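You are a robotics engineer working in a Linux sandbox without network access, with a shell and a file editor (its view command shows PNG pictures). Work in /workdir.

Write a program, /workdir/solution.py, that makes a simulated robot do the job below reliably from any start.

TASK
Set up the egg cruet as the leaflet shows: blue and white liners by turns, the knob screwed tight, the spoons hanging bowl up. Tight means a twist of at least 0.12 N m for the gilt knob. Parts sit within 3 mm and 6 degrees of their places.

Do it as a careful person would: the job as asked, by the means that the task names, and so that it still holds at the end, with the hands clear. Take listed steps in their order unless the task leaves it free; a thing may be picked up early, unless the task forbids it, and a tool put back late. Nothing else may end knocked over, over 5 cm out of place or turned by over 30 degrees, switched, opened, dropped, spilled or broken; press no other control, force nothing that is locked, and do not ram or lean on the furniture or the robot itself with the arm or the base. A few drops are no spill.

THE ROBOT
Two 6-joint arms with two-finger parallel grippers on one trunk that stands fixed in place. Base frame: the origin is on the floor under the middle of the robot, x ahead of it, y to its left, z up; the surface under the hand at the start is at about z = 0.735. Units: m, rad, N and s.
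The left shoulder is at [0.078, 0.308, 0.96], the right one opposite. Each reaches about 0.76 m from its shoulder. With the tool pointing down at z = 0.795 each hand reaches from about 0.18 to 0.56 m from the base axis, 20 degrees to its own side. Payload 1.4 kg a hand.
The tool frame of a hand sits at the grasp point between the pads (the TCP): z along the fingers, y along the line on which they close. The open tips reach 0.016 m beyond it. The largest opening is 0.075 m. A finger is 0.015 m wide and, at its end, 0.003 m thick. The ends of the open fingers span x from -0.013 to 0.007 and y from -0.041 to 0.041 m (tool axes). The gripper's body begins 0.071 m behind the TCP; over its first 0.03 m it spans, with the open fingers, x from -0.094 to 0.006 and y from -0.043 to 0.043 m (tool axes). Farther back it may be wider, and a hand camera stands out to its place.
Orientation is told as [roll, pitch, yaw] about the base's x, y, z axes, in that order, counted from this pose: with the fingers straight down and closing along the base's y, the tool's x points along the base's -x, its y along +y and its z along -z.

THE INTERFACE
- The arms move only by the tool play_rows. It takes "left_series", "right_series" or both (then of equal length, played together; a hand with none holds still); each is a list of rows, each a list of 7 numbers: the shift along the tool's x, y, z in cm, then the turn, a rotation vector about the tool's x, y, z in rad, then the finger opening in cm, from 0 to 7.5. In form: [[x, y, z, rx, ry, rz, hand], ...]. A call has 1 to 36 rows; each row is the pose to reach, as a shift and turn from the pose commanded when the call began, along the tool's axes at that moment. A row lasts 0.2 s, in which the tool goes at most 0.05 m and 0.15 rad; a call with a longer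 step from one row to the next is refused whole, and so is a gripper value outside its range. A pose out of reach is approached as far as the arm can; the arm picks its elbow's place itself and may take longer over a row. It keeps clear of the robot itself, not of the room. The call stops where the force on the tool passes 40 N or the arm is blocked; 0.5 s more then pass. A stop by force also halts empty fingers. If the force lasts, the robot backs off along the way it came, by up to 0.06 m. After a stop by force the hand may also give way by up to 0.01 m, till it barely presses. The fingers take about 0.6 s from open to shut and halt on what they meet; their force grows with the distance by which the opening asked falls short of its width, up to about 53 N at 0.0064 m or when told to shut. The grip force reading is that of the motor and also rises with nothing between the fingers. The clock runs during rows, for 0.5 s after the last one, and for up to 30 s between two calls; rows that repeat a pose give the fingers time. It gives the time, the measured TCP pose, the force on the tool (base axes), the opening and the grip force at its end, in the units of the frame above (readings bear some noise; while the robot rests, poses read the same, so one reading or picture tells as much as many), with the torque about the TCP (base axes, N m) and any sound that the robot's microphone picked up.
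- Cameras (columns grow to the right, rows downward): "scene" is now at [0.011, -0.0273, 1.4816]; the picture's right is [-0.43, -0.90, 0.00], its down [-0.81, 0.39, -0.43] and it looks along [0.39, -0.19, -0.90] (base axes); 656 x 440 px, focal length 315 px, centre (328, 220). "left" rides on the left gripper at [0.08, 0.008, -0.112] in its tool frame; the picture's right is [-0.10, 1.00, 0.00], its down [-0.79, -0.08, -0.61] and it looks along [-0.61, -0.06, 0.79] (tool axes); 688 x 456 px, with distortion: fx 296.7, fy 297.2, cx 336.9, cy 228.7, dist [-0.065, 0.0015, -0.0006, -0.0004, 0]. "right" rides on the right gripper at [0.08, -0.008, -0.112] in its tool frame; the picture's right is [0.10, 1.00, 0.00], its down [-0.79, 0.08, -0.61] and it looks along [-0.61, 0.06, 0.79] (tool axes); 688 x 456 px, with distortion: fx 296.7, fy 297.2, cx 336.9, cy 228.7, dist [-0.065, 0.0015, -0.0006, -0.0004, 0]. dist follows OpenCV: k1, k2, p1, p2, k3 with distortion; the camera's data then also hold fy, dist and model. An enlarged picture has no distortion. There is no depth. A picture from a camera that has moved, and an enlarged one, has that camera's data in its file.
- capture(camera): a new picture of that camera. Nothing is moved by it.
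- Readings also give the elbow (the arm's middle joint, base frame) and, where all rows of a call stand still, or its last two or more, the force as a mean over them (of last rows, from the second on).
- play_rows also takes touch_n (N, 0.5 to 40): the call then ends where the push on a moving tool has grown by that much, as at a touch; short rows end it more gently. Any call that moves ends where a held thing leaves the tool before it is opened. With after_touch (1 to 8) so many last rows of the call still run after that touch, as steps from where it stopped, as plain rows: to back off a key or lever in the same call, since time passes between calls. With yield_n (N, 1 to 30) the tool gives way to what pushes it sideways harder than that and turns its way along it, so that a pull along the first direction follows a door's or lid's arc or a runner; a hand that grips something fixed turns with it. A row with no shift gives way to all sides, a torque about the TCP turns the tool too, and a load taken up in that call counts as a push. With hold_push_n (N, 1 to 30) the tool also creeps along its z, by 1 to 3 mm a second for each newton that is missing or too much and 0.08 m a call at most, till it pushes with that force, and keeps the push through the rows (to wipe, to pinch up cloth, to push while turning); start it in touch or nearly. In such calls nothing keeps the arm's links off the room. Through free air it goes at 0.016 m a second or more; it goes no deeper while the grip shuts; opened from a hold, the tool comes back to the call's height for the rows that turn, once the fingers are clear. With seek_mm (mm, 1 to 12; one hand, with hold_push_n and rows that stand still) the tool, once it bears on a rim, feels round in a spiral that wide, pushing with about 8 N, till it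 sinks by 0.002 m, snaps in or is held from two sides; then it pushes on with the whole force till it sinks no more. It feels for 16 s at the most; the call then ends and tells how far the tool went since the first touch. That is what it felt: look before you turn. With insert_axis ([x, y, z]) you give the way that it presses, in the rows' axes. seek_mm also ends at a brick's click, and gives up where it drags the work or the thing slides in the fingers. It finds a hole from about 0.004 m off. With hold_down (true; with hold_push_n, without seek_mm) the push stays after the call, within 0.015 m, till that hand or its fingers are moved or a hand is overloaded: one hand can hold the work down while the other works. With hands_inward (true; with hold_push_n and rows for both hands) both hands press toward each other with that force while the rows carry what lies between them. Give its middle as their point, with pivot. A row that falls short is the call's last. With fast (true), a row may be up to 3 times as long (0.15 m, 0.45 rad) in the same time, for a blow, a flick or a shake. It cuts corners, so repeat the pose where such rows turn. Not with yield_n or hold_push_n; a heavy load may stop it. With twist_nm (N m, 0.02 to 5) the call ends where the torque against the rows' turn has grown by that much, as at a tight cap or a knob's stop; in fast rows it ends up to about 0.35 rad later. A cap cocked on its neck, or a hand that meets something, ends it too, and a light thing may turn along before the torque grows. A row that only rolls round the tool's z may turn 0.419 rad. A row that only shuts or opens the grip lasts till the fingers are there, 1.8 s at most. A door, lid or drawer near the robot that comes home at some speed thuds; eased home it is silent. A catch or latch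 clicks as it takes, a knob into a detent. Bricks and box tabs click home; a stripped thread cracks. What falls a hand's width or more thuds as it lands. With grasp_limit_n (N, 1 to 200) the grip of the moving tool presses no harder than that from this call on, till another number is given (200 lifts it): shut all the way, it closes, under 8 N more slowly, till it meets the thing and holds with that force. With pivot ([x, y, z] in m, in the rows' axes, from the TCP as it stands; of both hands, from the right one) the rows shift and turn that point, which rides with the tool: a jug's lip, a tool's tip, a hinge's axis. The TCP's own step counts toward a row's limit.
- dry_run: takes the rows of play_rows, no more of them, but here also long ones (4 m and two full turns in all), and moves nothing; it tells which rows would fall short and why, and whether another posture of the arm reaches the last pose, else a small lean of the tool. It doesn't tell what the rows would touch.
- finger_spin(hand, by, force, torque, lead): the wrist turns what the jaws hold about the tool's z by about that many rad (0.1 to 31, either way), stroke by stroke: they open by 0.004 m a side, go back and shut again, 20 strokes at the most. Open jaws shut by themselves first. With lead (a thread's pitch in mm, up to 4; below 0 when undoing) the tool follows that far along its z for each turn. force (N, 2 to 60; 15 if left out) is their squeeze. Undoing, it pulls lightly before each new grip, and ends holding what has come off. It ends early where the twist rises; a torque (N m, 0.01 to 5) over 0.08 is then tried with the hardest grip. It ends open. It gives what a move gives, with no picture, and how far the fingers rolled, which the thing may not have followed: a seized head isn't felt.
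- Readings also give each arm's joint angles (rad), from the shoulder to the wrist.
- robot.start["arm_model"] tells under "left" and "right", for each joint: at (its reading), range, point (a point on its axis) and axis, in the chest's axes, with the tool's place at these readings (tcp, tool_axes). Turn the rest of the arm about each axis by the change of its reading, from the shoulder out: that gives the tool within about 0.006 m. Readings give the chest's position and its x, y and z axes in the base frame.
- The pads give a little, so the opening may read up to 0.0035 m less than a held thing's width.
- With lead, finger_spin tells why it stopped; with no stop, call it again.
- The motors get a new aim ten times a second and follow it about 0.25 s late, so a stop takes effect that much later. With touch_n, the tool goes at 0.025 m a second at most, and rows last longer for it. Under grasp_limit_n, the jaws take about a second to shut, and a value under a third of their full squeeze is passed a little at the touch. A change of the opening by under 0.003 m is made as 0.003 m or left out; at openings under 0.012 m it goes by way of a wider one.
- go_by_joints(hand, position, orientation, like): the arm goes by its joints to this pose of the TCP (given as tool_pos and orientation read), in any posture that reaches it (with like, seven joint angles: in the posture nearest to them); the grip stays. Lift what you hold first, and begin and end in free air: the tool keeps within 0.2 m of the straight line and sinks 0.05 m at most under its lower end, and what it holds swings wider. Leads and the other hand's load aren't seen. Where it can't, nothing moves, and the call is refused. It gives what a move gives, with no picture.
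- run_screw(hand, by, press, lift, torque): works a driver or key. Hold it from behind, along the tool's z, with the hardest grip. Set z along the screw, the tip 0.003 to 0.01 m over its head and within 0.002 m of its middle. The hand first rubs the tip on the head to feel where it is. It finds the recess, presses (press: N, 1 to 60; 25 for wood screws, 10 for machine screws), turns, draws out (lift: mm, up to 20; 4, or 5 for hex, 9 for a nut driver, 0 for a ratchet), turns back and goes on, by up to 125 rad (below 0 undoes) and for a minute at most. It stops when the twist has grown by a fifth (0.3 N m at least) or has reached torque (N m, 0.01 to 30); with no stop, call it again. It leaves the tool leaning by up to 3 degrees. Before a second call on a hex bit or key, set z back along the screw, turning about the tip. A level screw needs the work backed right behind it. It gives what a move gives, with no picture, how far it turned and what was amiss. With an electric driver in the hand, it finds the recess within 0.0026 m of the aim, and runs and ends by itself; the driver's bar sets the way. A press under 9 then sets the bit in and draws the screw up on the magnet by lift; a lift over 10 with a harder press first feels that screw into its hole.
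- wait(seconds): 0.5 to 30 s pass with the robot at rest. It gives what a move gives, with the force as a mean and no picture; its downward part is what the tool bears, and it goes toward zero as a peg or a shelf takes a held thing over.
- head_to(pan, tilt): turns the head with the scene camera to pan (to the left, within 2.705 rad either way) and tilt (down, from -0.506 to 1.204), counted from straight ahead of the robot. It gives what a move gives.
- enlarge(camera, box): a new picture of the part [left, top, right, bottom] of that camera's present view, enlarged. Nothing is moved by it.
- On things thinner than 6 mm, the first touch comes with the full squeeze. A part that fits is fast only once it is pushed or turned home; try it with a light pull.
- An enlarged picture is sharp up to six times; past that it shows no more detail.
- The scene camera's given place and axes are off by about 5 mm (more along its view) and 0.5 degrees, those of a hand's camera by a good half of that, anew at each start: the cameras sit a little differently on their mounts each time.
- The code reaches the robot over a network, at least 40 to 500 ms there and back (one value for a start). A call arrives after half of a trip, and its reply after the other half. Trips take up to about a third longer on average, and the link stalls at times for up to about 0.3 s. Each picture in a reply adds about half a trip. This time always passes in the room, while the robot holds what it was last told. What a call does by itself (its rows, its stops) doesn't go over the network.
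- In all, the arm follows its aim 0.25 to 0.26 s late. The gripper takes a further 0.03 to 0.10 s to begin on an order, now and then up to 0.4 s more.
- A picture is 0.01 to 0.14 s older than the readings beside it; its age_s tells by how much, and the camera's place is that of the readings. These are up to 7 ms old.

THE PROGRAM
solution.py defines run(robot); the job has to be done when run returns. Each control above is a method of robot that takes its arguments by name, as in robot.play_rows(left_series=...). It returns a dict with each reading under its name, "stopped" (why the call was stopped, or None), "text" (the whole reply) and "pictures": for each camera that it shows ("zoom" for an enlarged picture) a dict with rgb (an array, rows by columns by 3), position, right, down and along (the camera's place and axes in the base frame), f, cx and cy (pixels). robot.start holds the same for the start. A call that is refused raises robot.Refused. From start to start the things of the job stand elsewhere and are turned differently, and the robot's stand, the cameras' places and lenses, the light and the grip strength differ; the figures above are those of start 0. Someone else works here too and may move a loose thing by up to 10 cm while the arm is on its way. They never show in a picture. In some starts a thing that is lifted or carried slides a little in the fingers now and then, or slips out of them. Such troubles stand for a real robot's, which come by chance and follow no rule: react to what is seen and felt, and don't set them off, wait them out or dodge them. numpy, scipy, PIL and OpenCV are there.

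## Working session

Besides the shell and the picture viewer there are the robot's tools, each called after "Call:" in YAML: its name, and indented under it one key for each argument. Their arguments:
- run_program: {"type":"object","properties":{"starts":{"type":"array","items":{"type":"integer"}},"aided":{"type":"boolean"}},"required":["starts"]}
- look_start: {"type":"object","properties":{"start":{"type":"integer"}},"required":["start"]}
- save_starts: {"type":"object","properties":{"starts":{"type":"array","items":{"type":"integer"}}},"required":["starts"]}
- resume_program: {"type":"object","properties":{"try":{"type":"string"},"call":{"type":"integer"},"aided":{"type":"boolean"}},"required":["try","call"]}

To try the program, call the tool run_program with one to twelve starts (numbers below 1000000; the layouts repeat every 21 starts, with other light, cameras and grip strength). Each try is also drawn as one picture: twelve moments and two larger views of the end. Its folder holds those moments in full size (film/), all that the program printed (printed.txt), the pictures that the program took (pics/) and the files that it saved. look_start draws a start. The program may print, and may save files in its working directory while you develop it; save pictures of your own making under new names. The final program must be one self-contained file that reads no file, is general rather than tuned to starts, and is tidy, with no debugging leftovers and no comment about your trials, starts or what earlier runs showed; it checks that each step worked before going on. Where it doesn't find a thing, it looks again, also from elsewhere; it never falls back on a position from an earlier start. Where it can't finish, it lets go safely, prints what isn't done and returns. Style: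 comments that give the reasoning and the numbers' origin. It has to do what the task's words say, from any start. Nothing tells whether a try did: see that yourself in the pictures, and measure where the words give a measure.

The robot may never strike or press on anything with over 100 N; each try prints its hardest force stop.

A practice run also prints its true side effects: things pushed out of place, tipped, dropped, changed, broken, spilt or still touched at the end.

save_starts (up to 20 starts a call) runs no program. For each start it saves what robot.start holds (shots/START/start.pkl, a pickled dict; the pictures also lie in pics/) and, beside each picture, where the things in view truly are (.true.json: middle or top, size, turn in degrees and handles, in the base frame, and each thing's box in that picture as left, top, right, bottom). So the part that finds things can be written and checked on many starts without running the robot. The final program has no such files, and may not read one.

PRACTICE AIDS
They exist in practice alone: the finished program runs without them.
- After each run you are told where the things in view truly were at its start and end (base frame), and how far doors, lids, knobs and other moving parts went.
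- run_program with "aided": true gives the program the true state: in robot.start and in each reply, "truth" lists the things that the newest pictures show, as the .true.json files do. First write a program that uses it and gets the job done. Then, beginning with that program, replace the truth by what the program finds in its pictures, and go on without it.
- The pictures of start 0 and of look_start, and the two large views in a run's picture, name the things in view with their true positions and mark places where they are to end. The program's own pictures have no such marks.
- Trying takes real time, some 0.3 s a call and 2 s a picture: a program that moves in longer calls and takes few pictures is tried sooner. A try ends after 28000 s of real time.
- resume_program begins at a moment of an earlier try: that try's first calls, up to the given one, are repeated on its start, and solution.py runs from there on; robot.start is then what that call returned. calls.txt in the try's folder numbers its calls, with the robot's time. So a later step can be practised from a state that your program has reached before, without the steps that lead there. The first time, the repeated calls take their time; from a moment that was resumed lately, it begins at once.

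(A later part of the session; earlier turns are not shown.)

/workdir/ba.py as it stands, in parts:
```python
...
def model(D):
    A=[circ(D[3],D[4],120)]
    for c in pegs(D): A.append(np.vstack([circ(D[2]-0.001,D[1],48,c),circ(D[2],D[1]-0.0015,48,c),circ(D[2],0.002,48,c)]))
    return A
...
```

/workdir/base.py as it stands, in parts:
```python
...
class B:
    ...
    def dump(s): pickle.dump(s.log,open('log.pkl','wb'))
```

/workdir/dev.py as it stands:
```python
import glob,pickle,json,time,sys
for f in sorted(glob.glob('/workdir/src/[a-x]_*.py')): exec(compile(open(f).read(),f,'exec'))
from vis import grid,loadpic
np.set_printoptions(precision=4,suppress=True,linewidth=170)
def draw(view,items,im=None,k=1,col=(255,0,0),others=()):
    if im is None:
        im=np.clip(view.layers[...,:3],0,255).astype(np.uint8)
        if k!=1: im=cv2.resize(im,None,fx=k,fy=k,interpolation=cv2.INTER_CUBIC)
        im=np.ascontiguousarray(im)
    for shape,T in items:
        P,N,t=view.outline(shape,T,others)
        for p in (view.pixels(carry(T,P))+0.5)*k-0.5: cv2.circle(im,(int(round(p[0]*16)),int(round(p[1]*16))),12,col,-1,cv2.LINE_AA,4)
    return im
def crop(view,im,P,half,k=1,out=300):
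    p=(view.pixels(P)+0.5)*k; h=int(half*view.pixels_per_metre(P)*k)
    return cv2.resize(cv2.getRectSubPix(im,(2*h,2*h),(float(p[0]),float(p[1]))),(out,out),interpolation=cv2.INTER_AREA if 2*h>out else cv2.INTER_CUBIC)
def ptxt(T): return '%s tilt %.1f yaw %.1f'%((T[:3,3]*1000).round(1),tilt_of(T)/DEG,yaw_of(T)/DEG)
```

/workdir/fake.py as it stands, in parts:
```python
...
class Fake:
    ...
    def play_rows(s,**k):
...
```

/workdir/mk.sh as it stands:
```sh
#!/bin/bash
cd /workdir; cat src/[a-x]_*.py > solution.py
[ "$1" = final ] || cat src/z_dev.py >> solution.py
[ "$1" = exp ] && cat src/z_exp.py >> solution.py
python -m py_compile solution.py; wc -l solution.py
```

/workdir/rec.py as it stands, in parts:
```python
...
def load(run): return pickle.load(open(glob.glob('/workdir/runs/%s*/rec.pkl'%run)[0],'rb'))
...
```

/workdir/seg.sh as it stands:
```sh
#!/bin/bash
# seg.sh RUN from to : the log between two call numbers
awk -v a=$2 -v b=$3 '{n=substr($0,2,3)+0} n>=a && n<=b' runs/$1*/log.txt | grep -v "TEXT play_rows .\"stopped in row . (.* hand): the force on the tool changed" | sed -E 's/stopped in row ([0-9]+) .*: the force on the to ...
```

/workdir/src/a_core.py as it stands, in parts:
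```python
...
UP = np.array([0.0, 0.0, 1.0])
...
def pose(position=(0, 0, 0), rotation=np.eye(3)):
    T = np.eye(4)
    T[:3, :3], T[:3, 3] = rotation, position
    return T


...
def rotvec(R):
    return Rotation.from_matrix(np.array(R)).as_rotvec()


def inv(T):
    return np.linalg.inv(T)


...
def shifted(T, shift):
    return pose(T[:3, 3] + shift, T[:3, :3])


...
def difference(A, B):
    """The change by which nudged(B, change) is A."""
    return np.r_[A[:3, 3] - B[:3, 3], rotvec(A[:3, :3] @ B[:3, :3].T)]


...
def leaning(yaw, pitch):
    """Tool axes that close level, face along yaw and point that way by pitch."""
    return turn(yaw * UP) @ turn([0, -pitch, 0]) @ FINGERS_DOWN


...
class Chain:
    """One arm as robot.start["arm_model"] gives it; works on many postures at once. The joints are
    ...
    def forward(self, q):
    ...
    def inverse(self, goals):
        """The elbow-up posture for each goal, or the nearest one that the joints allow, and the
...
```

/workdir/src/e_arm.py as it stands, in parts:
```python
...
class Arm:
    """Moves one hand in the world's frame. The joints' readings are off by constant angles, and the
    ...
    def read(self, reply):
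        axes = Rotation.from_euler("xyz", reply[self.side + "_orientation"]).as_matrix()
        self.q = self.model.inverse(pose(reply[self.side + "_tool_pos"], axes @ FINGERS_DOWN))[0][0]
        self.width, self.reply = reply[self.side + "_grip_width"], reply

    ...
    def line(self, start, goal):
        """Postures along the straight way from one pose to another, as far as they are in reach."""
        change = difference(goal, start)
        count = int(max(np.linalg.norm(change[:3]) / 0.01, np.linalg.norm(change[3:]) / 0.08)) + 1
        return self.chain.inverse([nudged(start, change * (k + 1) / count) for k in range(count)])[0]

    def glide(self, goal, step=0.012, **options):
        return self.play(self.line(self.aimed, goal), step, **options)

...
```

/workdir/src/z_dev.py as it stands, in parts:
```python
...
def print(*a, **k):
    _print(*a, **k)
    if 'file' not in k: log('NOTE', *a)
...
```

```bash
cd /workdir; sed -n 50,62p runs/019_start4/calls.txt | cut -c1-260; echo; cat runs/019_start4/printed.txt | tail -30 | cut -c1-250; ./seg.sh 019_start4 233 300
```

```text
50 108.9 s play_rows
51 109.8 s play_rows
52 111.8 s play_rows
53 117.3 s play_rows
54 117.4 s enlarge
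55 117.5 s enlarge
56 117.6 s enlarge
57 117.7 s enlarge
58 125.9 s play_rows
59 126.1 s enlarge
60 128.2 s play_rows
61 130.5 s play_rows
62 132.2 s play_rows

the fingers met something on their way down to the ring
the fingers met something on their way down to the spoon
the fingers met something on their way down to the spoon
the spoon does not sit as it should
the fingers met something on their way down to the spoon
the fingers met something on their way down to the spoon
the spoon does not go onto its seat
~~~~~~~~~~~^^^^^^^^^^^^^^^^^^^^^^^^^^^^^^^^^^^^^^^^^^^^^^^^
  File "solution.py", line 1615, in g
    r = f(self, *a, **k)
  File "solution.py", line 1508, in put_down
    raise Trouble(f"the {arm.load.shape.name} can't be put down anywhere")
<run_path>.Trouble: the spoon can't be put down anywhere

233 SURVEY missing {} new 
233 TAKE spoon left cost 2.27 [555.7 153.9 749. ] t0.5 y-0 turn -75 pitch 45 -> [ 442.7 -170.8 780.9] t0.0 y-120 seat
234 travel l err [-0.1 0.8 4.2] [-0.3 -0.1 0.2] F [-1.8, -0.8, 0.9] w 36.0 
235 #91 rack 0.62 [-5.6 4.7 -4.2] [-0.1 0.1 -0.2]
235 #92 spoon 0.67 [-1.5 3.2 2.5] [-0.4 0.1 -4.4]
236 glide l err [ 0.3 -1.4 -0.6] [ 0.3 -0.1 -0.1] F [1.6, -0.2, -0.4] w 36.0 
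237 glide l err [ 0.2 -0.6 0.6] [-0.2 -0.1 -0.1] F [3.0, 0.7, 0.3] w 36.0 
237 LEFT 0.6
238 jaws w 4.1 f 25.7 F [0.1, -0.9, 0.5]
239 glide l err [-3. 1.3 -8.6] [-0.2 0.5 -0.5] F [-0.2, 0.3, -1.2] w 4.1 
240 glide l err [-2.7 1.6 -8.8] [-0.2 0.5 -0.4] F [0.6, 0.2, -0.7] w 4.1 
241 travel l err [-2.5 4.9 -6.4] [ 0.1 0.8 -0. ] F [0.2, 1.5, -0.4] w 4.1 
242 #93 stand 0.71 [ 2.9 1.5 -0.8] [-0.3 0.6 -0. ]
242 #94 spoon 0.67 [ 2.2 -3.9 -1.5] [-2.6 -1.3 -0.2]
242 HELD [ 2.2 -3.8 -1.6] [-2.5 -1.3 -0.2] firm 0.66
242 #95 ring 0.85 [-0. 0.1 0. ] [0. 0. 0.]
242 #96 ring 0.85 [-0. 0. 0.] [ 0. 0. -0.]
243 glide l err [0. 0.7 5.2] [-0.8 -0.7 -0.1] F [-4.5, 5.0, -3.1] w 4.1 
244 #97 stand 0.69 [ 2.7 2.5 -1.1] [-0.1 0.6 0. ]
244 #98 spoon 0.66 [-1.8 1.2 -0.2] [1.2 1.5 0.8]
244 HELD [-1.8 1.7 0.1] [1. 1.2 0.4] firm 0.60
244 #99 ring 0.85 [ 0. -0. -0.] [-0.1 0.1 -0.1]
244 #100 ring 0.85 [ 0. -0. -0.] [-0. 0. -0.]
245 glide l err [-1.4 0.3 -4.4] [ 1. 0.6 -0. ] F [-4.1, 6.1, -1.6] w 4.1 
246 glide l err [-0.1 -0.2 -0.9] [0.1 0.1 0.1] F [3.0, -4.3, 1.2] w 4.1 
246 LINED [-0.2 0.1 77.1] [0.1 0.1 0.1] target [ 0.7 2.4 -0.2] [-0.1 0.6 0. ]
247 glide l err [ 1.8 0.2 73.2] [-0.1 -0.1 0.3] F [4.4, -6.4, 2.3] w 4.1 TOUCH row 5
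248 glide l err [ 0.2 -0.8 3.5] [-0.4 -0.6 -0. ] F [0.6, -0.1, 0.4] w 4.1 
249 glide l err [ 0.3 -1.7 5.2] [-0.2 -0.4 -0. ] F [-1.4, 1.5, -0.1] w 4.1 TOUCH row 3
249 LEFT 5.2
250 jaws w 18.4 f 0.1 F [-1.7, 2.2, -0.8]
251 glide l err [-0.1 0.5 -9.6] [0.3 0.5 0. ] F [0.2, -0.8, -1.7] w 18.4 
252 glide l err [ 0.2 0.2 -9.2] [0.3 0.5 0. ] F [0.4, 0.7, -1.3] w 18.4 
253 #101 stand 0.56 [ 2. 1.5 -0.8] [-0.6 0.6 -0.5]
253 #102 spoon 0.40 [ 2.3 -4.2 3.4] [-1.1 -0.9 0.4]
253 ENTER spoon ok [ 2.3 -4.2 3.4] [ -1.6 1.1 150.3]
255 travel l err [ 2.1 0.4 -0.4] [-0.1 0.2 -0.4] F [0.6, 1.2, 1.0] w 18.4 
259 SURVEY missing {} new 
259 TAKE spoon right cost 2.08 [553.6 -96.1 748.9] t0.5 y-0 turn 75 pitch 30 -> [ 462.4 -205.6 780.9] t0.0 y180 seat
260 travel r err [-1.2 2.6 3. ] [-0.1 0.3 0.2] F [3.4, 0.9, 1.3] w 35.0 
261 #104 rack 0.64 [-0.8 -2.6 4.8] [-0.9 -0.7 0.1]
261 #105 spoon 0.61 [-0.2 -3. 1.2] [ 0.1 -0.4 0.2]
262 glide r err [-1.4 1.7 -3.9] [-0.1 0.5 0.1] F [2.4, 1.2, 0.7] w 35.0 
263 glide r err [-0.2 1.3 14.7] [ 0. -0.2 0.2] F [4.3, 1.0, -0.2] w 35.0 TOUCH row 4
263 LEFT 14.7
263 NOTE the fingers met something on their way down to the spoon
264 jaws w 49.0 f 0.0 F [0.5, 0.7, 0.0]
265 glide r err [-0.7 -1.8 -6.6] [-0.2 0.4 -0. ] F [-0.8, -0.2, 0.0] w 49.0 
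266 travel r err [ 0.1 -1.5 -4.8] [ 0.3 -0.4 0.2] F [0.7, -1.3, 1.1] w 49.0 
270 SURVEY missing {} new 
270 TAKE spoon right cost 2.08 [553.6 -96.1 748.9] t0.5 y-0 turn 75 pitch 30 -> [ 462.4 -205.6 780.9] t0.0 y180 seat
271 travel r err [ 2.8 -3.4 1.3] [ 0.2 -0.6 -0.5] F [6.6, 1.8, 0.5] w 37.1 
272 #107 rack 0.65 [-1.2 -0.6 3. ] [-0.3 -0.2 0.2]
272 #108 spoon 0.59 [-1.2 2.9 -3.1] [0.5 0.9 6.3]
273 glide r err [-0.2 -0.8 0.4] [-0.1 -0.2 0.2] F [-3.2, -0.7, -1.1] w 37.1 
274 glide r err [0.4 0.5 0.7] [-0.1 0. 0.3] F [-0.2, -0.5, 1.4] w 37.1 
274 LEFT 0.7
275 jaws w 4.4 f 24.7 F [1.6, 0.1, 0.1]
276 glide r err [-1. 0.7 -3.5] [-0.3 0.2 0.1] F [-8.1, -2.1, -1.7] w 4.4 
277 travel r err [-1.5 1.5 -5.1] [-0.3 0.9 0.2] F [3.3, 0.6, 0.6] w 4.4 
278 #109 stand 0.53 [0.6 1.6 0.6] [0.5 0.7 0.3]
278 #110 spoon 0.69 [ 1.5 -0.3 3.4] [ 2.7 -0.6 -1.4]
278 HELD [ 1.5 -0.3 3.4] [ 2.7 -0.6 -1.4] firm 0.60
278 #111 ring 0.63 [ 0. -0.2 0.3] [-0.1 -0. 1.8]
278 #112 ring 0.82 [-0.1 0.4 -0.5] [ 0. 0.1 -9.8]
279 glide r err [ 1.7 -0.4 4.6] [ 0.6 -0.7 -0.3] F [-0.1, -0.8, 1.7] w 4.4 
280 #113 stand 0.60 [-0.3 3.2 -0.5] [ 0.5 0.8 -2.9]
280 #114 spoon 0.78 [-0.5 0.7 -1.4] [-0.9 0.2 -0.8]
280 HELD [-0.5 0.7 -1.4] [-0.9 0.2 -0.8] firm 0.66
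280 #115 ring 0.84 [ 0.2 -0.2 0.5] [-0.2 -0. -4.6]
280 #116 ring 0.84 [-0. 0. -0.1] [-0. 0. -0.]
281 glide r err [ 0. -0.8 -3.9] [-0.5 0.5 0.4] F [1.4, 0.2, 0.6] w 4.4 
282 glide r err [ 0.5 -0.5 -1.4] [-0.1 0.4 0.2] F [-0.3, -0.5, -1.3] w 4.4 
283 glide r err [0.8 0.4 1.4] [-0. -0.1 -0.2] F [1.6, 0.2, 0.3] w 4.4 
284 glide r err [-0.5 -0.3 -0.8] [-0. 0.1 -0.3] F [0.7, 0.3, 0.8] w 4.4 
284 LINED [-0.6 -0.4 75.2] [-0. 0.1 -0.3] target [-1.8 -1.9 0.8] [ 0.5 0.8 -2.9]
285 glide r err [-3.3 0.5 79. ] [ 0.2 -0.6 -0.4] F [-2.0, -0.5, 0.4] w 4.4 TOUCH row 6
285 LEFT 79.0
286 glide r err [ 1.8 -0.5 -1.8] [-0.1 0.2 0. ] F [-2.9, -0.3, -0.8] w 4.4 
287 #117 stand 0.56 [0.1 2.2 0.3] [ 0.5 0.8 -2.4]
287 #118 spoon 0.77 [-0.8 -0.4 -0.3] [-0.6 0.5 -0.6]
287 HELD [-0.7 -0.6 0.1] [-0.4 0.4 -0.3] firm 0.76
287 #119 ring 0.69 [0. 0. 0.1] [ 0.1 0.1 -2.4]
287 #120 ring 0.80 [ 0.1 -0.1 0.2] [-0.3 0. -2.7]
288 glide r err [ 0.4 0.9 -0.7] [0. 0.2 0.2] F [-2.6, 0.7, -0.4] w 4.4 
289 #121 stand 0.58 [0.2 1.5 0.4] [ 0.5 0.8 -2.9]
289 #122 spoon 0.70 [ 0.2 1. -0.4] [ 0.2 -0.2 -0.3]
289 HELD [ 0.3 0.8 -0.1] [ 0.5 -0.2 -0. ] firm 0.71
289 #123 ring 0.83 [ 0.1 -0.1 0.3] [-0.1 0. -4.7]
289 #124 ring 0.83 [-0. 0.1 -0.1] [ 0. 0. -0.]
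290 glide r err [ 0.4 -0.1 -0.3] [0.5 0. 0.2] F [0.8, -0.1, -0.4] w 4.4 
291 glide r err [ 0.7 -1. 0.2] [-0. 0. -0.1] F [1.0, -0.8, 0.4] w 4.4 
292 glide r err [-0.7 0.3 -1.8] [-0. 0. 0.] F [6.2, 0.8, 0.8] w 4.4 
293 glide r err [-0.7 0.1 -1. ] [-0. 0.1 -0. ] F [0.1, 0.5, -0.9] w 4.4 
293 LINED [-0.9 0. 75. ] [-0. 0.1 -0. ] target [-1.4 -3.7 1.4] [ 0.5 0.8 -2.9]
294 glide r err [ 1.5 -0.3 5.2] [ 0. -0.2 -0.1] F [-0.7, -0.2, 1.2] w 4.4 
295 glide r err [1.4 0.1 2.8] [ 0.1 -0.4 -0.2] F [1.8, -0.1, 4.2] w 4.4 
296 glide r err [ 1.2 -0. 2.7] [-0. -0.7 -0.1] F [-0.3, 0.6, 2.7] w 4.4 
296 LEFT 2.7
297 jaws w 18.4 f 0.1 F [-0.3, -0.2, 1.6]
298 glide r err [-2.4 -1.1 -9.5] [-0.2 0.8 0.1] F [-0.3, 0.1, -0.5] w 18.4 
299 glide r err [-1.4 -0.4 -9.6] [-0.2 0.6 0.3] F [-0.8, -0.5, -0.6] w 18.4 
300 #125 stand 0.61 [-0.3 2.1 1.1] [0.5 0.9 0.6]
300 #126 spoon 0.58 [ 0.3 -1.2 -1.2] [-1.4 -0.4 0.1]
300 ENTER spoon ok [ 0.3 -1.2 -1.2] [ 0.6 -2.2 -179.9]
```

```bash
cd /workdir; cp src/z_exp.py z_exp_screw.py; cat > src/z_exp.py <<'EOF'
def experiment(robot):
    arms = [Arm(robot, s) for s in ('left', 'right')]; out = []; rnd = np.random.default_rng(1)
    def go(arm, qs, tag, **k):
        series = [[float(v) for v in (*T[:3, 3] * 100, *rotvec(T[:3, :3]), 5.0)] for T in inv(arm.model.forward(arm.aim)[0]) @ arm.model.forward(qs)]
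        arm.read(robot.play_rows(**{arm.side + '_series': series}, **k)); cmd = np.atleast_2d(qs)[-1]
        r = arm.reply
        out.append((arm.side, tag, cmd, arm.q, np.array(r[arm.side + '_joint angles']), np.array(r[arm.side + '_force']), np.array(r[arm.side + '_torque']), r['stopped'], r['time_s']))
        arm.aim = arm.q if r['stopped'] else cmd
    for arm, way in zip(arms, (1, -1)):
        for name, T in (('far', pose([0.60, 0.2 * way, 0.93], leaning(-0.2 * way, 0.5))), ('near', pose([0.36, 0.25 * way, 0.93], leaning(0.5 * way, 0.1)))):
            arm.glide(T, 0.03); q0 = arm.aim.copy()
            for k in np.r_[np.arange(1, 7), np.arange(5, -7, -1), np.arange(-5, 1)]:
                go(arm, [q0 + 0.004 * k * np.array([1, 1, 1, 2, 2, 2])], name + ' loop')
            for k in range(30):
                d = rnd.normal(size=6) * rnd.choice([0.003, 0.008, 0.02]) ; q = q0 + d; n = rnd.choice([1, 2, 5])
                go(arm, np.linspace(arm.aim, q, n + 1)[1:], name + ' rand %d' % n)
            for k in range(3): go(arm, [arm.aim] * 3, name + ' still')
            for k in range(2):
                go(arm, arm.line(arm.aimed, shifted(T, 0.04 * UP)), name + ' up')
                for j in range(1, 13): go(arm, arm.model.inverse([shifted(T, (0.04 - 0.005 * (j - 0.5 * i)) * UP) for i in (1, 0)])[0], name + ' down')
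                go(arm, arm.line(arm.aimed, T), name + ' up')
    pickle.dump(out, open('fr.pkl', 'wb'))
EOF
./mk.sh exp
```

```text
1689 solution.py
```

Call:
run_program:
  starts: [4,3]

```text
start 4: the program ran to its end; ended at 352 s after 344 calls; force stops 0; side effects: none; picture: runs/020_start4/film.png
truly, at the start (base frame, m): silver egg cup middle [0.335, -0.033, 0.764], turned -90.0 degrees; blue china liner middle [0.459, -0.011, 0.76], turned 91.0 degrees; silver egg cup middle [0.424, -0.369, 0.764], turned -65.0 degrees; white china liner middle [0.431, 0.092, 0.76], turned 55.0 degrees; silver egg cup middle [0.357, 0.079, 0.764], turned 155.0 degrees; blue china liner middle [0.486, 0.163, 0.76], turned -5.0 degrees; silver egg cup middle [0.406, -0.461, 0.764], turned 129.0 degrees; white china liner middle [0.507, -0.35, 0.76], turned 147.0 degrees; silver egg cup middle [0.361, 0.168, 0.764], turned -31.0 degrees; blue china liner middle [0.485, -0.473, 0.76], turned 127.0 degrees; silver egg cup middle [0.335, -0.537, 0.764], turned -90.0 degrees; white china liner middle [0.425, -0.537, 0.76], turned -90.0 degrees; spoon ring middle [0.629, -0.471, 0.75], turned 22.0 degrees; egg spoon middle [0.549, -0.093, 0.798], turned -90.0 degrees; egg spoon middle [0.549, -0.043, 0.798], turned -90.0 degrees; egg spoon middle [0.549, 0.007, 0.798], turned -90.0 degrees
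truly, at the end (base frame, m): silver egg cup middle [0.335, -0.033, 0.764], turned -90.0 degrees; blue china liner middle [0.459, -0.011, 0.76], turned 91.0 degrees; silver egg cup middle [0.424, -0.369, 0.764], turned -65.0 degrees; white china liner middle [0.431, 0.092, 0.76], turned 55.0 degrees; silver egg cup middle [0.357, 0.079, 0.764], turned 155.0 degrees; blue china liner middle [0.486, 0.163, 0.76], turned -5.0 degrees; silver egg cup middle [0.406, -0.461, 0.764], turned 129.0 degrees; white china liner middle [0.507, -0.35, 0.76], turned 147.0 degrees; silver egg cup middle [0.361, 0.168, 0.764], turned -31.0 degrees; blue china liner middle [0.485, -0.473, 0.76], turned 127.0 degrees; silver egg cup middle [0.335, -0.537, 0.764], turned -90.0 degrees; white china liner middle [0.425, -0.537, 0.76], turned -90.0 degrees; spoon ring middle [0.629, -0.471, 0.75], turned 22.0 degrees; egg spoon middle [0.549, -0.093, 0.798], turned -90.0 degrees; egg spoon middle [0.549, -0.043, 0.798], turned -90.0 degrees; egg spoon middle [0.549, 0.007, 0.798], turned -90.0 degrees

start 3: the program ran to its end; ended at 370 s after 344 calls; force stops 0; side effects: none; picture: runs/020_start3/film.png
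truly, at the start (base frame, m): silver egg cup middle [0.444, 0.102, 0.764], turned 15.0 degrees; blue china liner middle [0.324, 0.109, 0.76], turned 127.0 degrees; silver egg cup middle [0.548, -0.102, 0.764], turned 166.0 degrees; white china liner middle [0.284, 0.229, 0.76], turned 112.0 degrees; silver egg cup middle [0.577, 0.302, 0.76], turned -148.0 degrees; blue china liner middle [0.426, 0.264, 0.76], turned -15.0 degrees; silver egg cup middle [0.262, -0.201, 0.764], turned -27.0 degrees; white china liner middle [0.369, -0.242, 0.76], turned 139.0 degrees; silver egg cup middle [0.35, 0.337, 0.764], turned 80.0 degrees; blue china liner middle [0.375, -0.305, 0.76], turned -90.0 degrees; silver egg cup middle [0.285, -0.311, 0.764], turned 125.0 degrees; white china liner middle [0.375, -0.387, 0.76], turned -90.0 degrees; spoon ring middle [0.545, -0.219, 0.752], turned -5.0 degrees; egg spoon middle [0.499, 0.057, 0.798], turned -90.0 degrees; egg spoon middle [0.499, 0.107, 0.798], turned -90.0 degrees; egg spoon middle [0.499, 0.157, 0.798], turned -90.0 degrees
truly, at the end (base frame, m): silver egg cup middle [0.444, 0.102, 0.764], turned 15.0 degrees; blue china liner middle [0.324, 0.109, 0.76], turned 127.0 degrees; silver egg cup middle [0.548, -0.102, 0.764], turned 166.0 degrees; white china liner middle [0.284, 0.229, 0.76], turned 112.0 degrees; silver egg cup middle [0.577, 0.302, 0.76], turned -148.0 degrees; blue china liner middle [0.426, 0.264, 0.76], turned -15.0 degrees; silver egg cup middle [0.262, -0.201, 0.764], turned -27.0 degrees; white china liner middle [0.369, -0.242, 0.76], turned 139.0 degrees; silver egg cup middle [0.35, 0.337, 0.764], turned 80.0 degrees; blue china liner middle [0.375, -0.305, 0.76], turned -90.0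 degrees; silver egg cup middle [0.285, -0.311, 0.764], turned 125.0 degrees; white china liner middle [0.375, -0.387, 0.76], turned -90.0 degrees; spoon ring middle [0.545, -0.219, 0.752], turned -5.0 degrees; egg spoon middle [0.499, 0.057, 0.798], turned -90.0 degrees; egg spoon middle [0.499, 0.107, 0.798], turned -90.0 degrees; egg spoon middle [0.499, 0.157, 0.798], turned -90.0 degrees
```

```bash
cd /workdir; python -c "import matplotlib; print(matplotlib.__version__)"; cat > fr.py <<'EOF'
import pickle,numpy as np
np.set_printoptions(precision=1,suppress=True,linewidth=170)
D=pickle.load(open('runs/020_start4/fr.pkl','rb'))
for side,tag,cmd,q,j,F,T,stop,t in D:
    if side=='right' and (tag=='far loop' ): print(tag,(1000*(cmd-D[0][2]*0)).round(0), 'err',1000*(q-cmd),F,stop or '')
print()
for side,tag,cmd,q,j,F,T,stop,t in D:
    if side=='right' and tag in('far still','far up','far down'): print(tag,(1000*(cmd-D[0][2]*0)).round(0), 'err',1000*(q-cmd),F,stop or '')
EOF
python fr.py
```

```text
far loop [ 186.  877.  812.  968. 1570.   -8.] err [-1.8 -2.6  9.2 -5.7  1.1 -0.9] [10.1  2.1  0.8] 
far loop [ 190.  881.  816.  976. 1578.    0.] err [-3.6 -0.2 -3.1  3.2 -2.6 -0.7] [-4.2 -1.  -1.9] 
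far loop [ 194.  885.  820.  984. 1586.    8.] err [ -2.7  -2.7  21.7 -14.   -0.6  -2.5] [-8.3 -1.8 -2. ] 
far loop [ 198.  889.  824.  992. 1594.   16.] err [-2.8  2.6 -9.4  4.9 -3.4 -3.3] [-10.   -2.4  -2.2] 
far loop [ 202.  893.  828. 1000. 1602.   24.] err [-2.6 -1.5 10.5 -5.5 -0.9 -2.8] [-9.5 -3.  -1.9] 
far loop [ 206.  897.  832. 1008. 1610.   32.] err [ -4.2  -7.   15.  -10.4  -7.8  -7.6] [5.8 1.5 1.5] 
far loop [ 202.  893.  828. 1000. 1602.   24.] err [-1.7  1.3 -1.4  1.6 -1.3  0.7] [-1.1 -1.1 -1. ] 
far loop [ 198.  889.  824.  992. 1594.   16.] err [ 3.2 -0.5 10.1 -6.4  1.2  0.3] [10.6  1.8  2.6] 
far loop [ 194.  885.  820.  984. 1586.    8.] err [ 3.4  1.5  2.6 -4.1  0.7  0.2] [-3.7 -0.7  0. ] 
far loop [ 190.  881.  816.  976. 1578.    0.] err [ 2.1 -1.3  8.7 -5.5  1.7 -0.1] [8.5 2.8 1.3] 
far loop [ 186.  877.  812.  968. 1570.   -8.] err [ 0.1  3.   0.9 -4.   1.5 -0.1] [10.   3.3  1.1] 
far loop [ 182.  873.  808.  960. 1562.  -16.] err [  2.2  -0.8  18.4 -11.6   0.2   0.2] [-4.4  0.3 -2. ] 
far loop [ 178.  869.  804.  952. 1554.  -24.] err [  5.2  -5.3  21.8 -11.5   5.9  10. ] [2.5 1.1 1.1] 
far loop [ 174.  865.  800.  944. 1546.  -32.] err [ 4.  -3.2  0.1  3.3  6.9  5.1] [-3.5 -0.6 -1.3] 
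far loop [ 170.  861.  796.  936. 1538.  -40.] err [ 4.   0.4 -0.3  5.4  6.4  4.6] [3.4 0.4 0.1] 
far loop [ 166.  857.  792.  928. 1530.  -48.] err [ 2.9 -0.3  8.9 -3.6  1.5  4.5] [-3.3 -0.4 -1.4] 
far loop [ 162.  853.  788.  920. 1522.  -56.] err [ 3.4  1.5 -1.   2.9  3.8  0.8] [-8.7 -1.3 -2.9] 
far loop [ 158.  849.  784.  912. 1514.  -64.] err [ 2.   4.5 -4.4  5.8  3.4  2.3] [-1.   0.5  1.1] 
far loop [ 162.  853.  788.  920. 1522.  -56.] err [ -1.2   2.9 -14.6  12.3   0.3  -1.3] [8.  1.7 2.6] 
far loop [ 166.  857.  792.  928. 1530.  -48.] err [-3.2 -2.1  2.8  2.8 -5.4 -3.2] [-0.5 -0.9  0.3] 
far loop [ 170.  861.  796.  936. 1538.  -40.] err [-4.  -7.3 17.2 -8.9 -6.9 -3.7] [4.2 1.  0.1] 
far loop [ 174.  865.  800.  944. 1546.  -32.] err [ -4.5 -10.7  22.9 -15.6  -5.5  -2.2] [3.9 0.9 0.4] 
far loop [ 178.  869.  804.  952. 1554.  -24.] err [ -1.2 -10.7  14.3  -9.3  -2.9  -1.5] [-0.5 -0.2 -0.2] 
far loop [ 182.  873.  808.  960. 1562.  -16.] err [ -3.3 -12.   14.5  -5.5  -2.7  -1.1] [-10.3  -1.9  -2.9] 

far still [ 216.  889.  802.  946. 1545.   -6.] err [-1.5 -6.8 16.3 -9.3  0.   1.7] [-1.5 -1.6 -0.2] 
far still [ 216.  889.  802.  946. 1545.   -6.] err [-1.5 -6.7 15.8 -8.9  0.   1.7] [-1.3  0.  -1.1] 
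far still [ 216.  889.  802.  946. 1545.   -6.] err [-1.6 -6.  14.6 -8.3 -0.   1.7] [-2.7  0.6  0.1] 
far up [ 182.  958.  489. 1194. 1562.  -16.] err [ 2.5 -7.5  4.9 -1.4  0.2  0.5] [-8.3 -0.6 -2.3] 
far down [ 182.  947.  530. 1165. 1562.  -16.] err [ 3.3  3.1 -2.8  5.7  0.2  0.2] [2.4 0.8 0.7] 
far down [ 182.  928.  586. 1127. 1562.  -16.] err [3.  3.1 5.1 4.8 0.7 0.8] [2.9 0.5 0.8] 
far down [ 182.  913.  634. 1094. 1562.  -16.] err [ 6.9 -0.3 11.3 -2.   0.6  0.7] [10.1  1.7  2. ] 
far down [ 182.  902.  676. 1064. 1562.  -16.] err [4.3 4.8 1.6 4.6 0.3 0.1] [-4.7 -0.6 -1.9] 
far down [ 182.  892.  714. 1036. 1562.  -16.] err [2.3 0.  8.8 2.2 0.3 0.2] [4.2 0.7 2.6] 
far down [ 182.  885.  748. 1009. 1562.  -16.] err [ 1.5 -1.4  8.5  0.9 -0.6 -1.4] [8.4 2.4 1.5] 
far down [ 182.  878.  779.  984. 1562.  -16.] err [ 2.7  0.5  6.1 -0.6  0.4  0.5] [5.1 0.  1.5] 
far down [ 182.  873.  808.  960. 1562.  -16.] err [ 2.8  9.6 -4.9  8.3  0.6  0.6] [2.5 0.8 0.8] 
far down [ 182.  869.  836.  937. 1562.  -16.] err [ 2.1  4.2 -3.3  7.   0.2  0. ] [ 1.3 -0.1 -0.5] 
far down [ 182.  866.  861.  914. 1562.  -16.] err [ 2.9  6.1  3.2  1.7  0.1 -0.2] [-0.2  0.3  0.9] 
far down [ 182.  864.  885.  892. 1562.  -16.] err [ 2.8  5.4 -5.3  7.9  0.5  0.7] [1.9 0.5 0.5] 
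far down [ 182.  862.  908.  871. 1562.  -16.] err [ 3.1  1.2  6.4 -1.6  0.6  0.9] [3.  0.4 0.9] 
far up [ 182.  873.  808.  960. 1562.  -16.] err [ 2.4 -9.  10.4 -9.4 -0.4 -0.5] [-3.6 -1.9 -2.2] 
far up [ 182.  958.  489. 1194. 1562.  -16.] err [ 3.  -9.2 19.6 -9.4  0.5  0.9] [-8.4 -2.  -3. ] 
far down [ 182.  947.  530. 1165. 1562.  -16.] err [  1.2   6.6 -11.3   7.8   0.1   0.1] [8.  1.5 2.6] 
far down [ 182.  928.  586. 1127. 1562.  -16.] err [  2.5  15.7 -17.5  16.9  -0.   -0.6] [4.3 0.9 0.6] 
far down [ 182.  913.  634. 1094. 1562.  -16.] err [ 1.2  7.4 -4.3  5.9  0.2  0.1] [-4.5 -0.2 -1. ] 
far down [ 182.  902.  676. 1064. 1562.  -16.] err [  2.8  15.2 -20.4  14.1   0.   -0.3] [5.2 1.8 2. ] 
far down [ 182.  892.  714. 1036. 1562.  -16.] err [  2.   15.6 -14.3  11.8  -0.3  -1. ] [4.2 0.8 0.9] 
far down [ 182.  885.  748. 1009. 1562.  -16.] err [ 2.  10.5 -8.4  8.9  0.2 -0.1] [2.7 0.6 0.4] 
far down [ 182.  878.  779.  984. 1562.  -16.] err [ 1.7 10.1 -9.2  7.1  0.  -0.3] [7.8 1.2 2.1] 
far down [ 182.  873.  808.  960. 1562.  -16.] err [  0.7  12.3 -12.3  12.9   0.1  -0.3] [2.3 1.  1.4] 
far down [ 182.  869.  836.  937. 1562.  -16.] err [  1.9  10.1 -10.5  10.4   0.1  -0.1] [4.4 0.9 0.4] 
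far down [ 182.  866.  861.  914. 1562.  -16.] err [ 2.2  5.3 -2.4  5.1  0.2  0.1] [ 4.1 -0.5  1.4] 
far down [ 182.  864.  885.  892. 1562.  -16.] err [ 2.5  7.6 -9.   5.4  0.3  0.4] [ 1.5 -0.5  0.4] 
far down [ 182.  862.  908.  871. 1562.  -16.] err [  3.    9.9 -14.2  12.3   0.6   0.8] [7.9 1.5 0.4] 
far up [ 182.  873.  808.  960. 1562.  -16.] err [ 0.7 -3.  -4.2 -0.8 -1.2 -1.9] [-6.3 -1.6 -1.6] Traceback (most recent call last):
  File "<string>", line 1, in <module>
    import matplotlib; print(matplotlib.__version__)
    ^^^^^^^^^^^^^^^^^
ModuleNotFoundError: No module named 'matplotlib'
```

```bash
cd /workdir; cat > fr.py <<'EOF'
from dev import *
np.set_printoptions(precision=1,suppress=True,linewidth=170)
D=pickle.load(open('runs/020_start4/fr.pkl','rb'))
st=pickle.load(open('shots/4/start.pkl','rb')); C={s:Chain(st,s) for s in ('left','right')}
J=Chain.JOINTS
for side,tag,cmd,q,j,F,T,stop,t in D:
    if side=='right' and tag in('far loop','far still'):
        c=C[side]
        print(tag,'j-cmd',1000*(j[J]-cmd),'j-q',1000*(j[J]-q),'xyz',1000*difference(c.forward(q)[0],c.forward(cmd)[0])[:3],'jq',1000*difference(c.forward(q)[0],c.forward(j[J])[0])[:3],F,t)
EOF
python fr.py
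```

```text
far loop j-cmd [-3.2 -3.4  9.6 -5.7  0.7 -2.2] j-q [-1.3 -0.8  0.4 -0.  -0.3 -1.3] xyz [-0.2 -1.3 -1.2] jq [-0.1  0.7 -0.3] [10.1  2.1  0.8] 181.2
far loop j-cmd [-3.2 -0.4 -3.4  3.3 -2.3 -2.2] j-q [ 0.4 -0.2 -0.3  0.   0.4 -1.5] xyz [ 0.2 -1.5  0.9] jq [-0.  -0.1 -0.2] [-4.2 -1.  -1.9] 181.9
far loop j-cmd [ -2.2  -4.4  22.6 -14.7  -1.3  -3.2] j-q [ 0.5 -1.7  0.9 -0.7 -0.6 -0.7] xyz [-0.9 -1.6 -4.6] jq [ 0.  -0.4 -0.7] [-8.3 -1.8 -2. ] 182.7
far loop j-cmd [-3.2  2.6 -7.4  3.3 -2.3 -4.2] j-q [-0.4  0.   2.  -1.7  1.1 -0.9] xyz [ 0.9 -0.9  1.3] jq [-0.1  0.4  0.5] [-10.   -2.4  -2.2] 183.4
far loop j-cmd [-3.2 -3.4 14.6 -8.7 -2.3 -3.2] j-q [-0.6 -1.9  4.1 -3.2 -1.4 -0.4] xyz [-0.6 -1.5 -2.2] jq [0.  0.1 0.1] [-9.5 -3.  -1.9] 184.2
far loop j-cmd [-5.2 -5.4 12.6 -9.7 -8.3 -8.2] j-q [-1.   1.6 -2.4  0.7 -0.5 -0.7] xyz [-0.2 -1.3 -0.5] jq [-0.4  0.4  0.1] [5.8 1.5 1.5] 184.9
far loop j-cmd [-3.2  3.6 -4.4  4.3 -2.3 -0.2] j-q [-1.4  2.3 -3.   2.7 -1.  -0.9] xyz [-0.  -0.7 -0.4] jq [-0.   0.6  0.4] [-1.1 -1.1 -1. ] 185.7
far loop j-cmd [ 2.8  2.6  4.6 -1.7  0.7 -0.2] j-q [-0.3  3.1 -5.6  4.7 -0.5 -0.5] xyz [-0.9  1.4 -2.5] jq [0.  0.1 0.1] [10.6  1.8  2.6] 186.5
far loop j-cmd [ 2.8  1.6  5.6 -4.7  0.7  0.8] j-q [-0.5  0.1  3.  -0.7  0.   0.5] xyz [ 0.   1.8 -1.4] jq [0.4 0.4 0.9] [-3.7 -0.7  0. ] 187.3
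far loop j-cmd [ 1.8 -0.4  5.6 -3.7  1.7 -0.2] j-q [-0.3  0.9 -3.2  1.8  0.1 -0.1] xyz [-0.6  0.8 -1.7] jq [-0.2  0.1 -0.4] [8.5 2.8 1.3] 188.0
far loop j-cmd [ 0.8  5.6 -2.4 -0.7  0.7 -1.2] j-q [ 0.8  2.6 -3.3  3.3 -0.7 -1.1] xyz [ 0.7 -0.1 -1.6] jq [ 0.3 -0.4  0.5] [10.   3.3  1.1] 188.8
far loop j-cmd [ 0.8  0.6 15.6 -8.7 -0.3 -0.2] j-q [-1.4  1.4 -2.8  2.9 -0.5 -0.4] xyz [-1.2  1.  -4.7] jq [0.  0.7 0. ] [-4.4  0.3 -2. ] 189.5
far loop j-cmd [  3.8  -7.4  24.6 -12.7   4.7   7.8] j-q [-1.4 -2.1  2.8 -1.2 -1.2 -2.2] xyz [-1.9  2.  -3.5] jq [ 0.1  0.7 -0.3] [2.5 1.1 1.1] 190.3
far loop j-cmd [ 3.8 -3.4  0.6  2.3  6.7  3.8] j-q [-0.2 -0.2  0.4 -1.  -0.2 -1.3] xyz [-0.9  1.1  1.4] jq [-0.2  0.1 -0. ] [-3.5 -0.6 -1.3] 191.0
far loop j-cmd [ 2.8  0.6 -0.4  6.3  4.7  2.8] j-q [-1.1  0.2 -0.1  0.9 -1.7 -1.9] xyz [-1.4  1.1 -0.6] jq [0.1 0.4 0.1] [3.4 0.4 0.1] 191.8
far loop j-cmd [ 2.8 -0.4 12.6 -5.7  0.7  3.8] j-q [-0.1 -0.1  3.7 -2.2 -0.8 -0.7] xyz [-1.1  1.4 -2.5] jq [ 0.2 -0.   1. ] [-3.3 -0.4 -1.4] 192.6
far loop j-cmd [ 3.8  1.6 -3.4  3.3  4.7  1.8] j-q [ 0.4  0.1 -2.4  0.3  0.9  0.9] xyz [-0.7  1.2 -0.8] jq [-0.3 -0.2 -0.7] [-8.7 -1.3 -2.9] 193.4
far loop j-cmd [ 0.8  3.6 -4.4  4.3  2.7  0.8] j-q [-1.2 -0.9 -0.1 -1.5 -0.7 -1.6] xyz [-0.7  0.6 -1.5] jq [-0.5  0.6 -0.7] [-1.   0.5  1.1] 194.1
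far loop j-cmd [ -1.2   1.6 -10.4   9.3   1.7  -0.2] j-q [ 0.  -1.3  4.1 -3.   1.5  1. ] xyz [-0.  -0.8  2.2] jq [0.  0.2 0.4] [8.  1.7 2.6] 194.9
far loop j-cmd [-4.2 -2.4  3.6  2.3 -6.3 -3.2] j-q [-1.  -0.3  0.8 -0.5 -0.8 -0. ] xyz [-0.9 -1.2 -0. ] jq [-0.   0.4  0.1] [-0.5 -0.9  0.3] 195.6
far loop j-cmd [ -4.2  -8.4  18.6 -10.7  -6.3  -4.2] j-q [-0.2 -1.1  1.4 -1.9  0.6 -0.5] xyz [-0.9 -1.4 -1.1] jq [-0.2  0.2 -0.3] [4.2 1.  0.1] 196.4
far loop j-cmd [ -5.2 -10.4  19.6 -13.7  -7.3  -3.2] j-q [-0.7  0.3 -3.4  1.9 -1.7 -1. ] xyz [-0.3 -1.8 -0.6] jq [-0.2  0.1 -0.8] [3.9 0.9 0.4] 197.1
far loop j-cmd [ -2.2 -10.4  15.6  -9.7  -2.3  -0.2] j-q [-1.   0.3  1.3 -0.4  0.7  1.3] xyz [-0.3 -0.3  1.7] jq [0.1 0.6 0.6] [-0.5 -0.2 -0.2] 197.9
far loop j-cmd [ -4.2 -11.4  11.6  -3.7  -2.3  -0.2] j-q [-0.9  0.6 -2.9  1.8  0.4  0.9] xyz [-1.  -1.6  2. ] jq [-0.2  0.5 -0.5] [-10.3  -1.9  -2.9] 198.6
far still j-cmd [-1.5 -6.  16.7 -9.1 -0.4  1.3] j-q [ 0.   0.8  0.3  0.2 -0.4 -0.5] xyz [-0.7 -1.  -1. ] jq [ 0.2 -0.   0.6] [-1.5 -1.6 -0.2] 233.5
far still j-cmd [-1.5 -6.  16.7 -9.1 -0.4  1.3] j-q [ 0.   0.7  0.9 -0.2 -0.4 -0.5] xyz [-0.7 -1.  -0.9] jq [ 0.2 -0.   0.7] [-1.3  0.  -1.1] 234.7
far still j-cmd [-1.5 -6.  16.7 -9.1 -0.4  1.3] j-q [ 0.1  0.1  2.1 -0.8 -0.4 -0.4] xyz [-0.6 -1.  -0.9] jq [ 0.3 -0.   0.7] [-2.7  0.6  0.1] 235.8
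```

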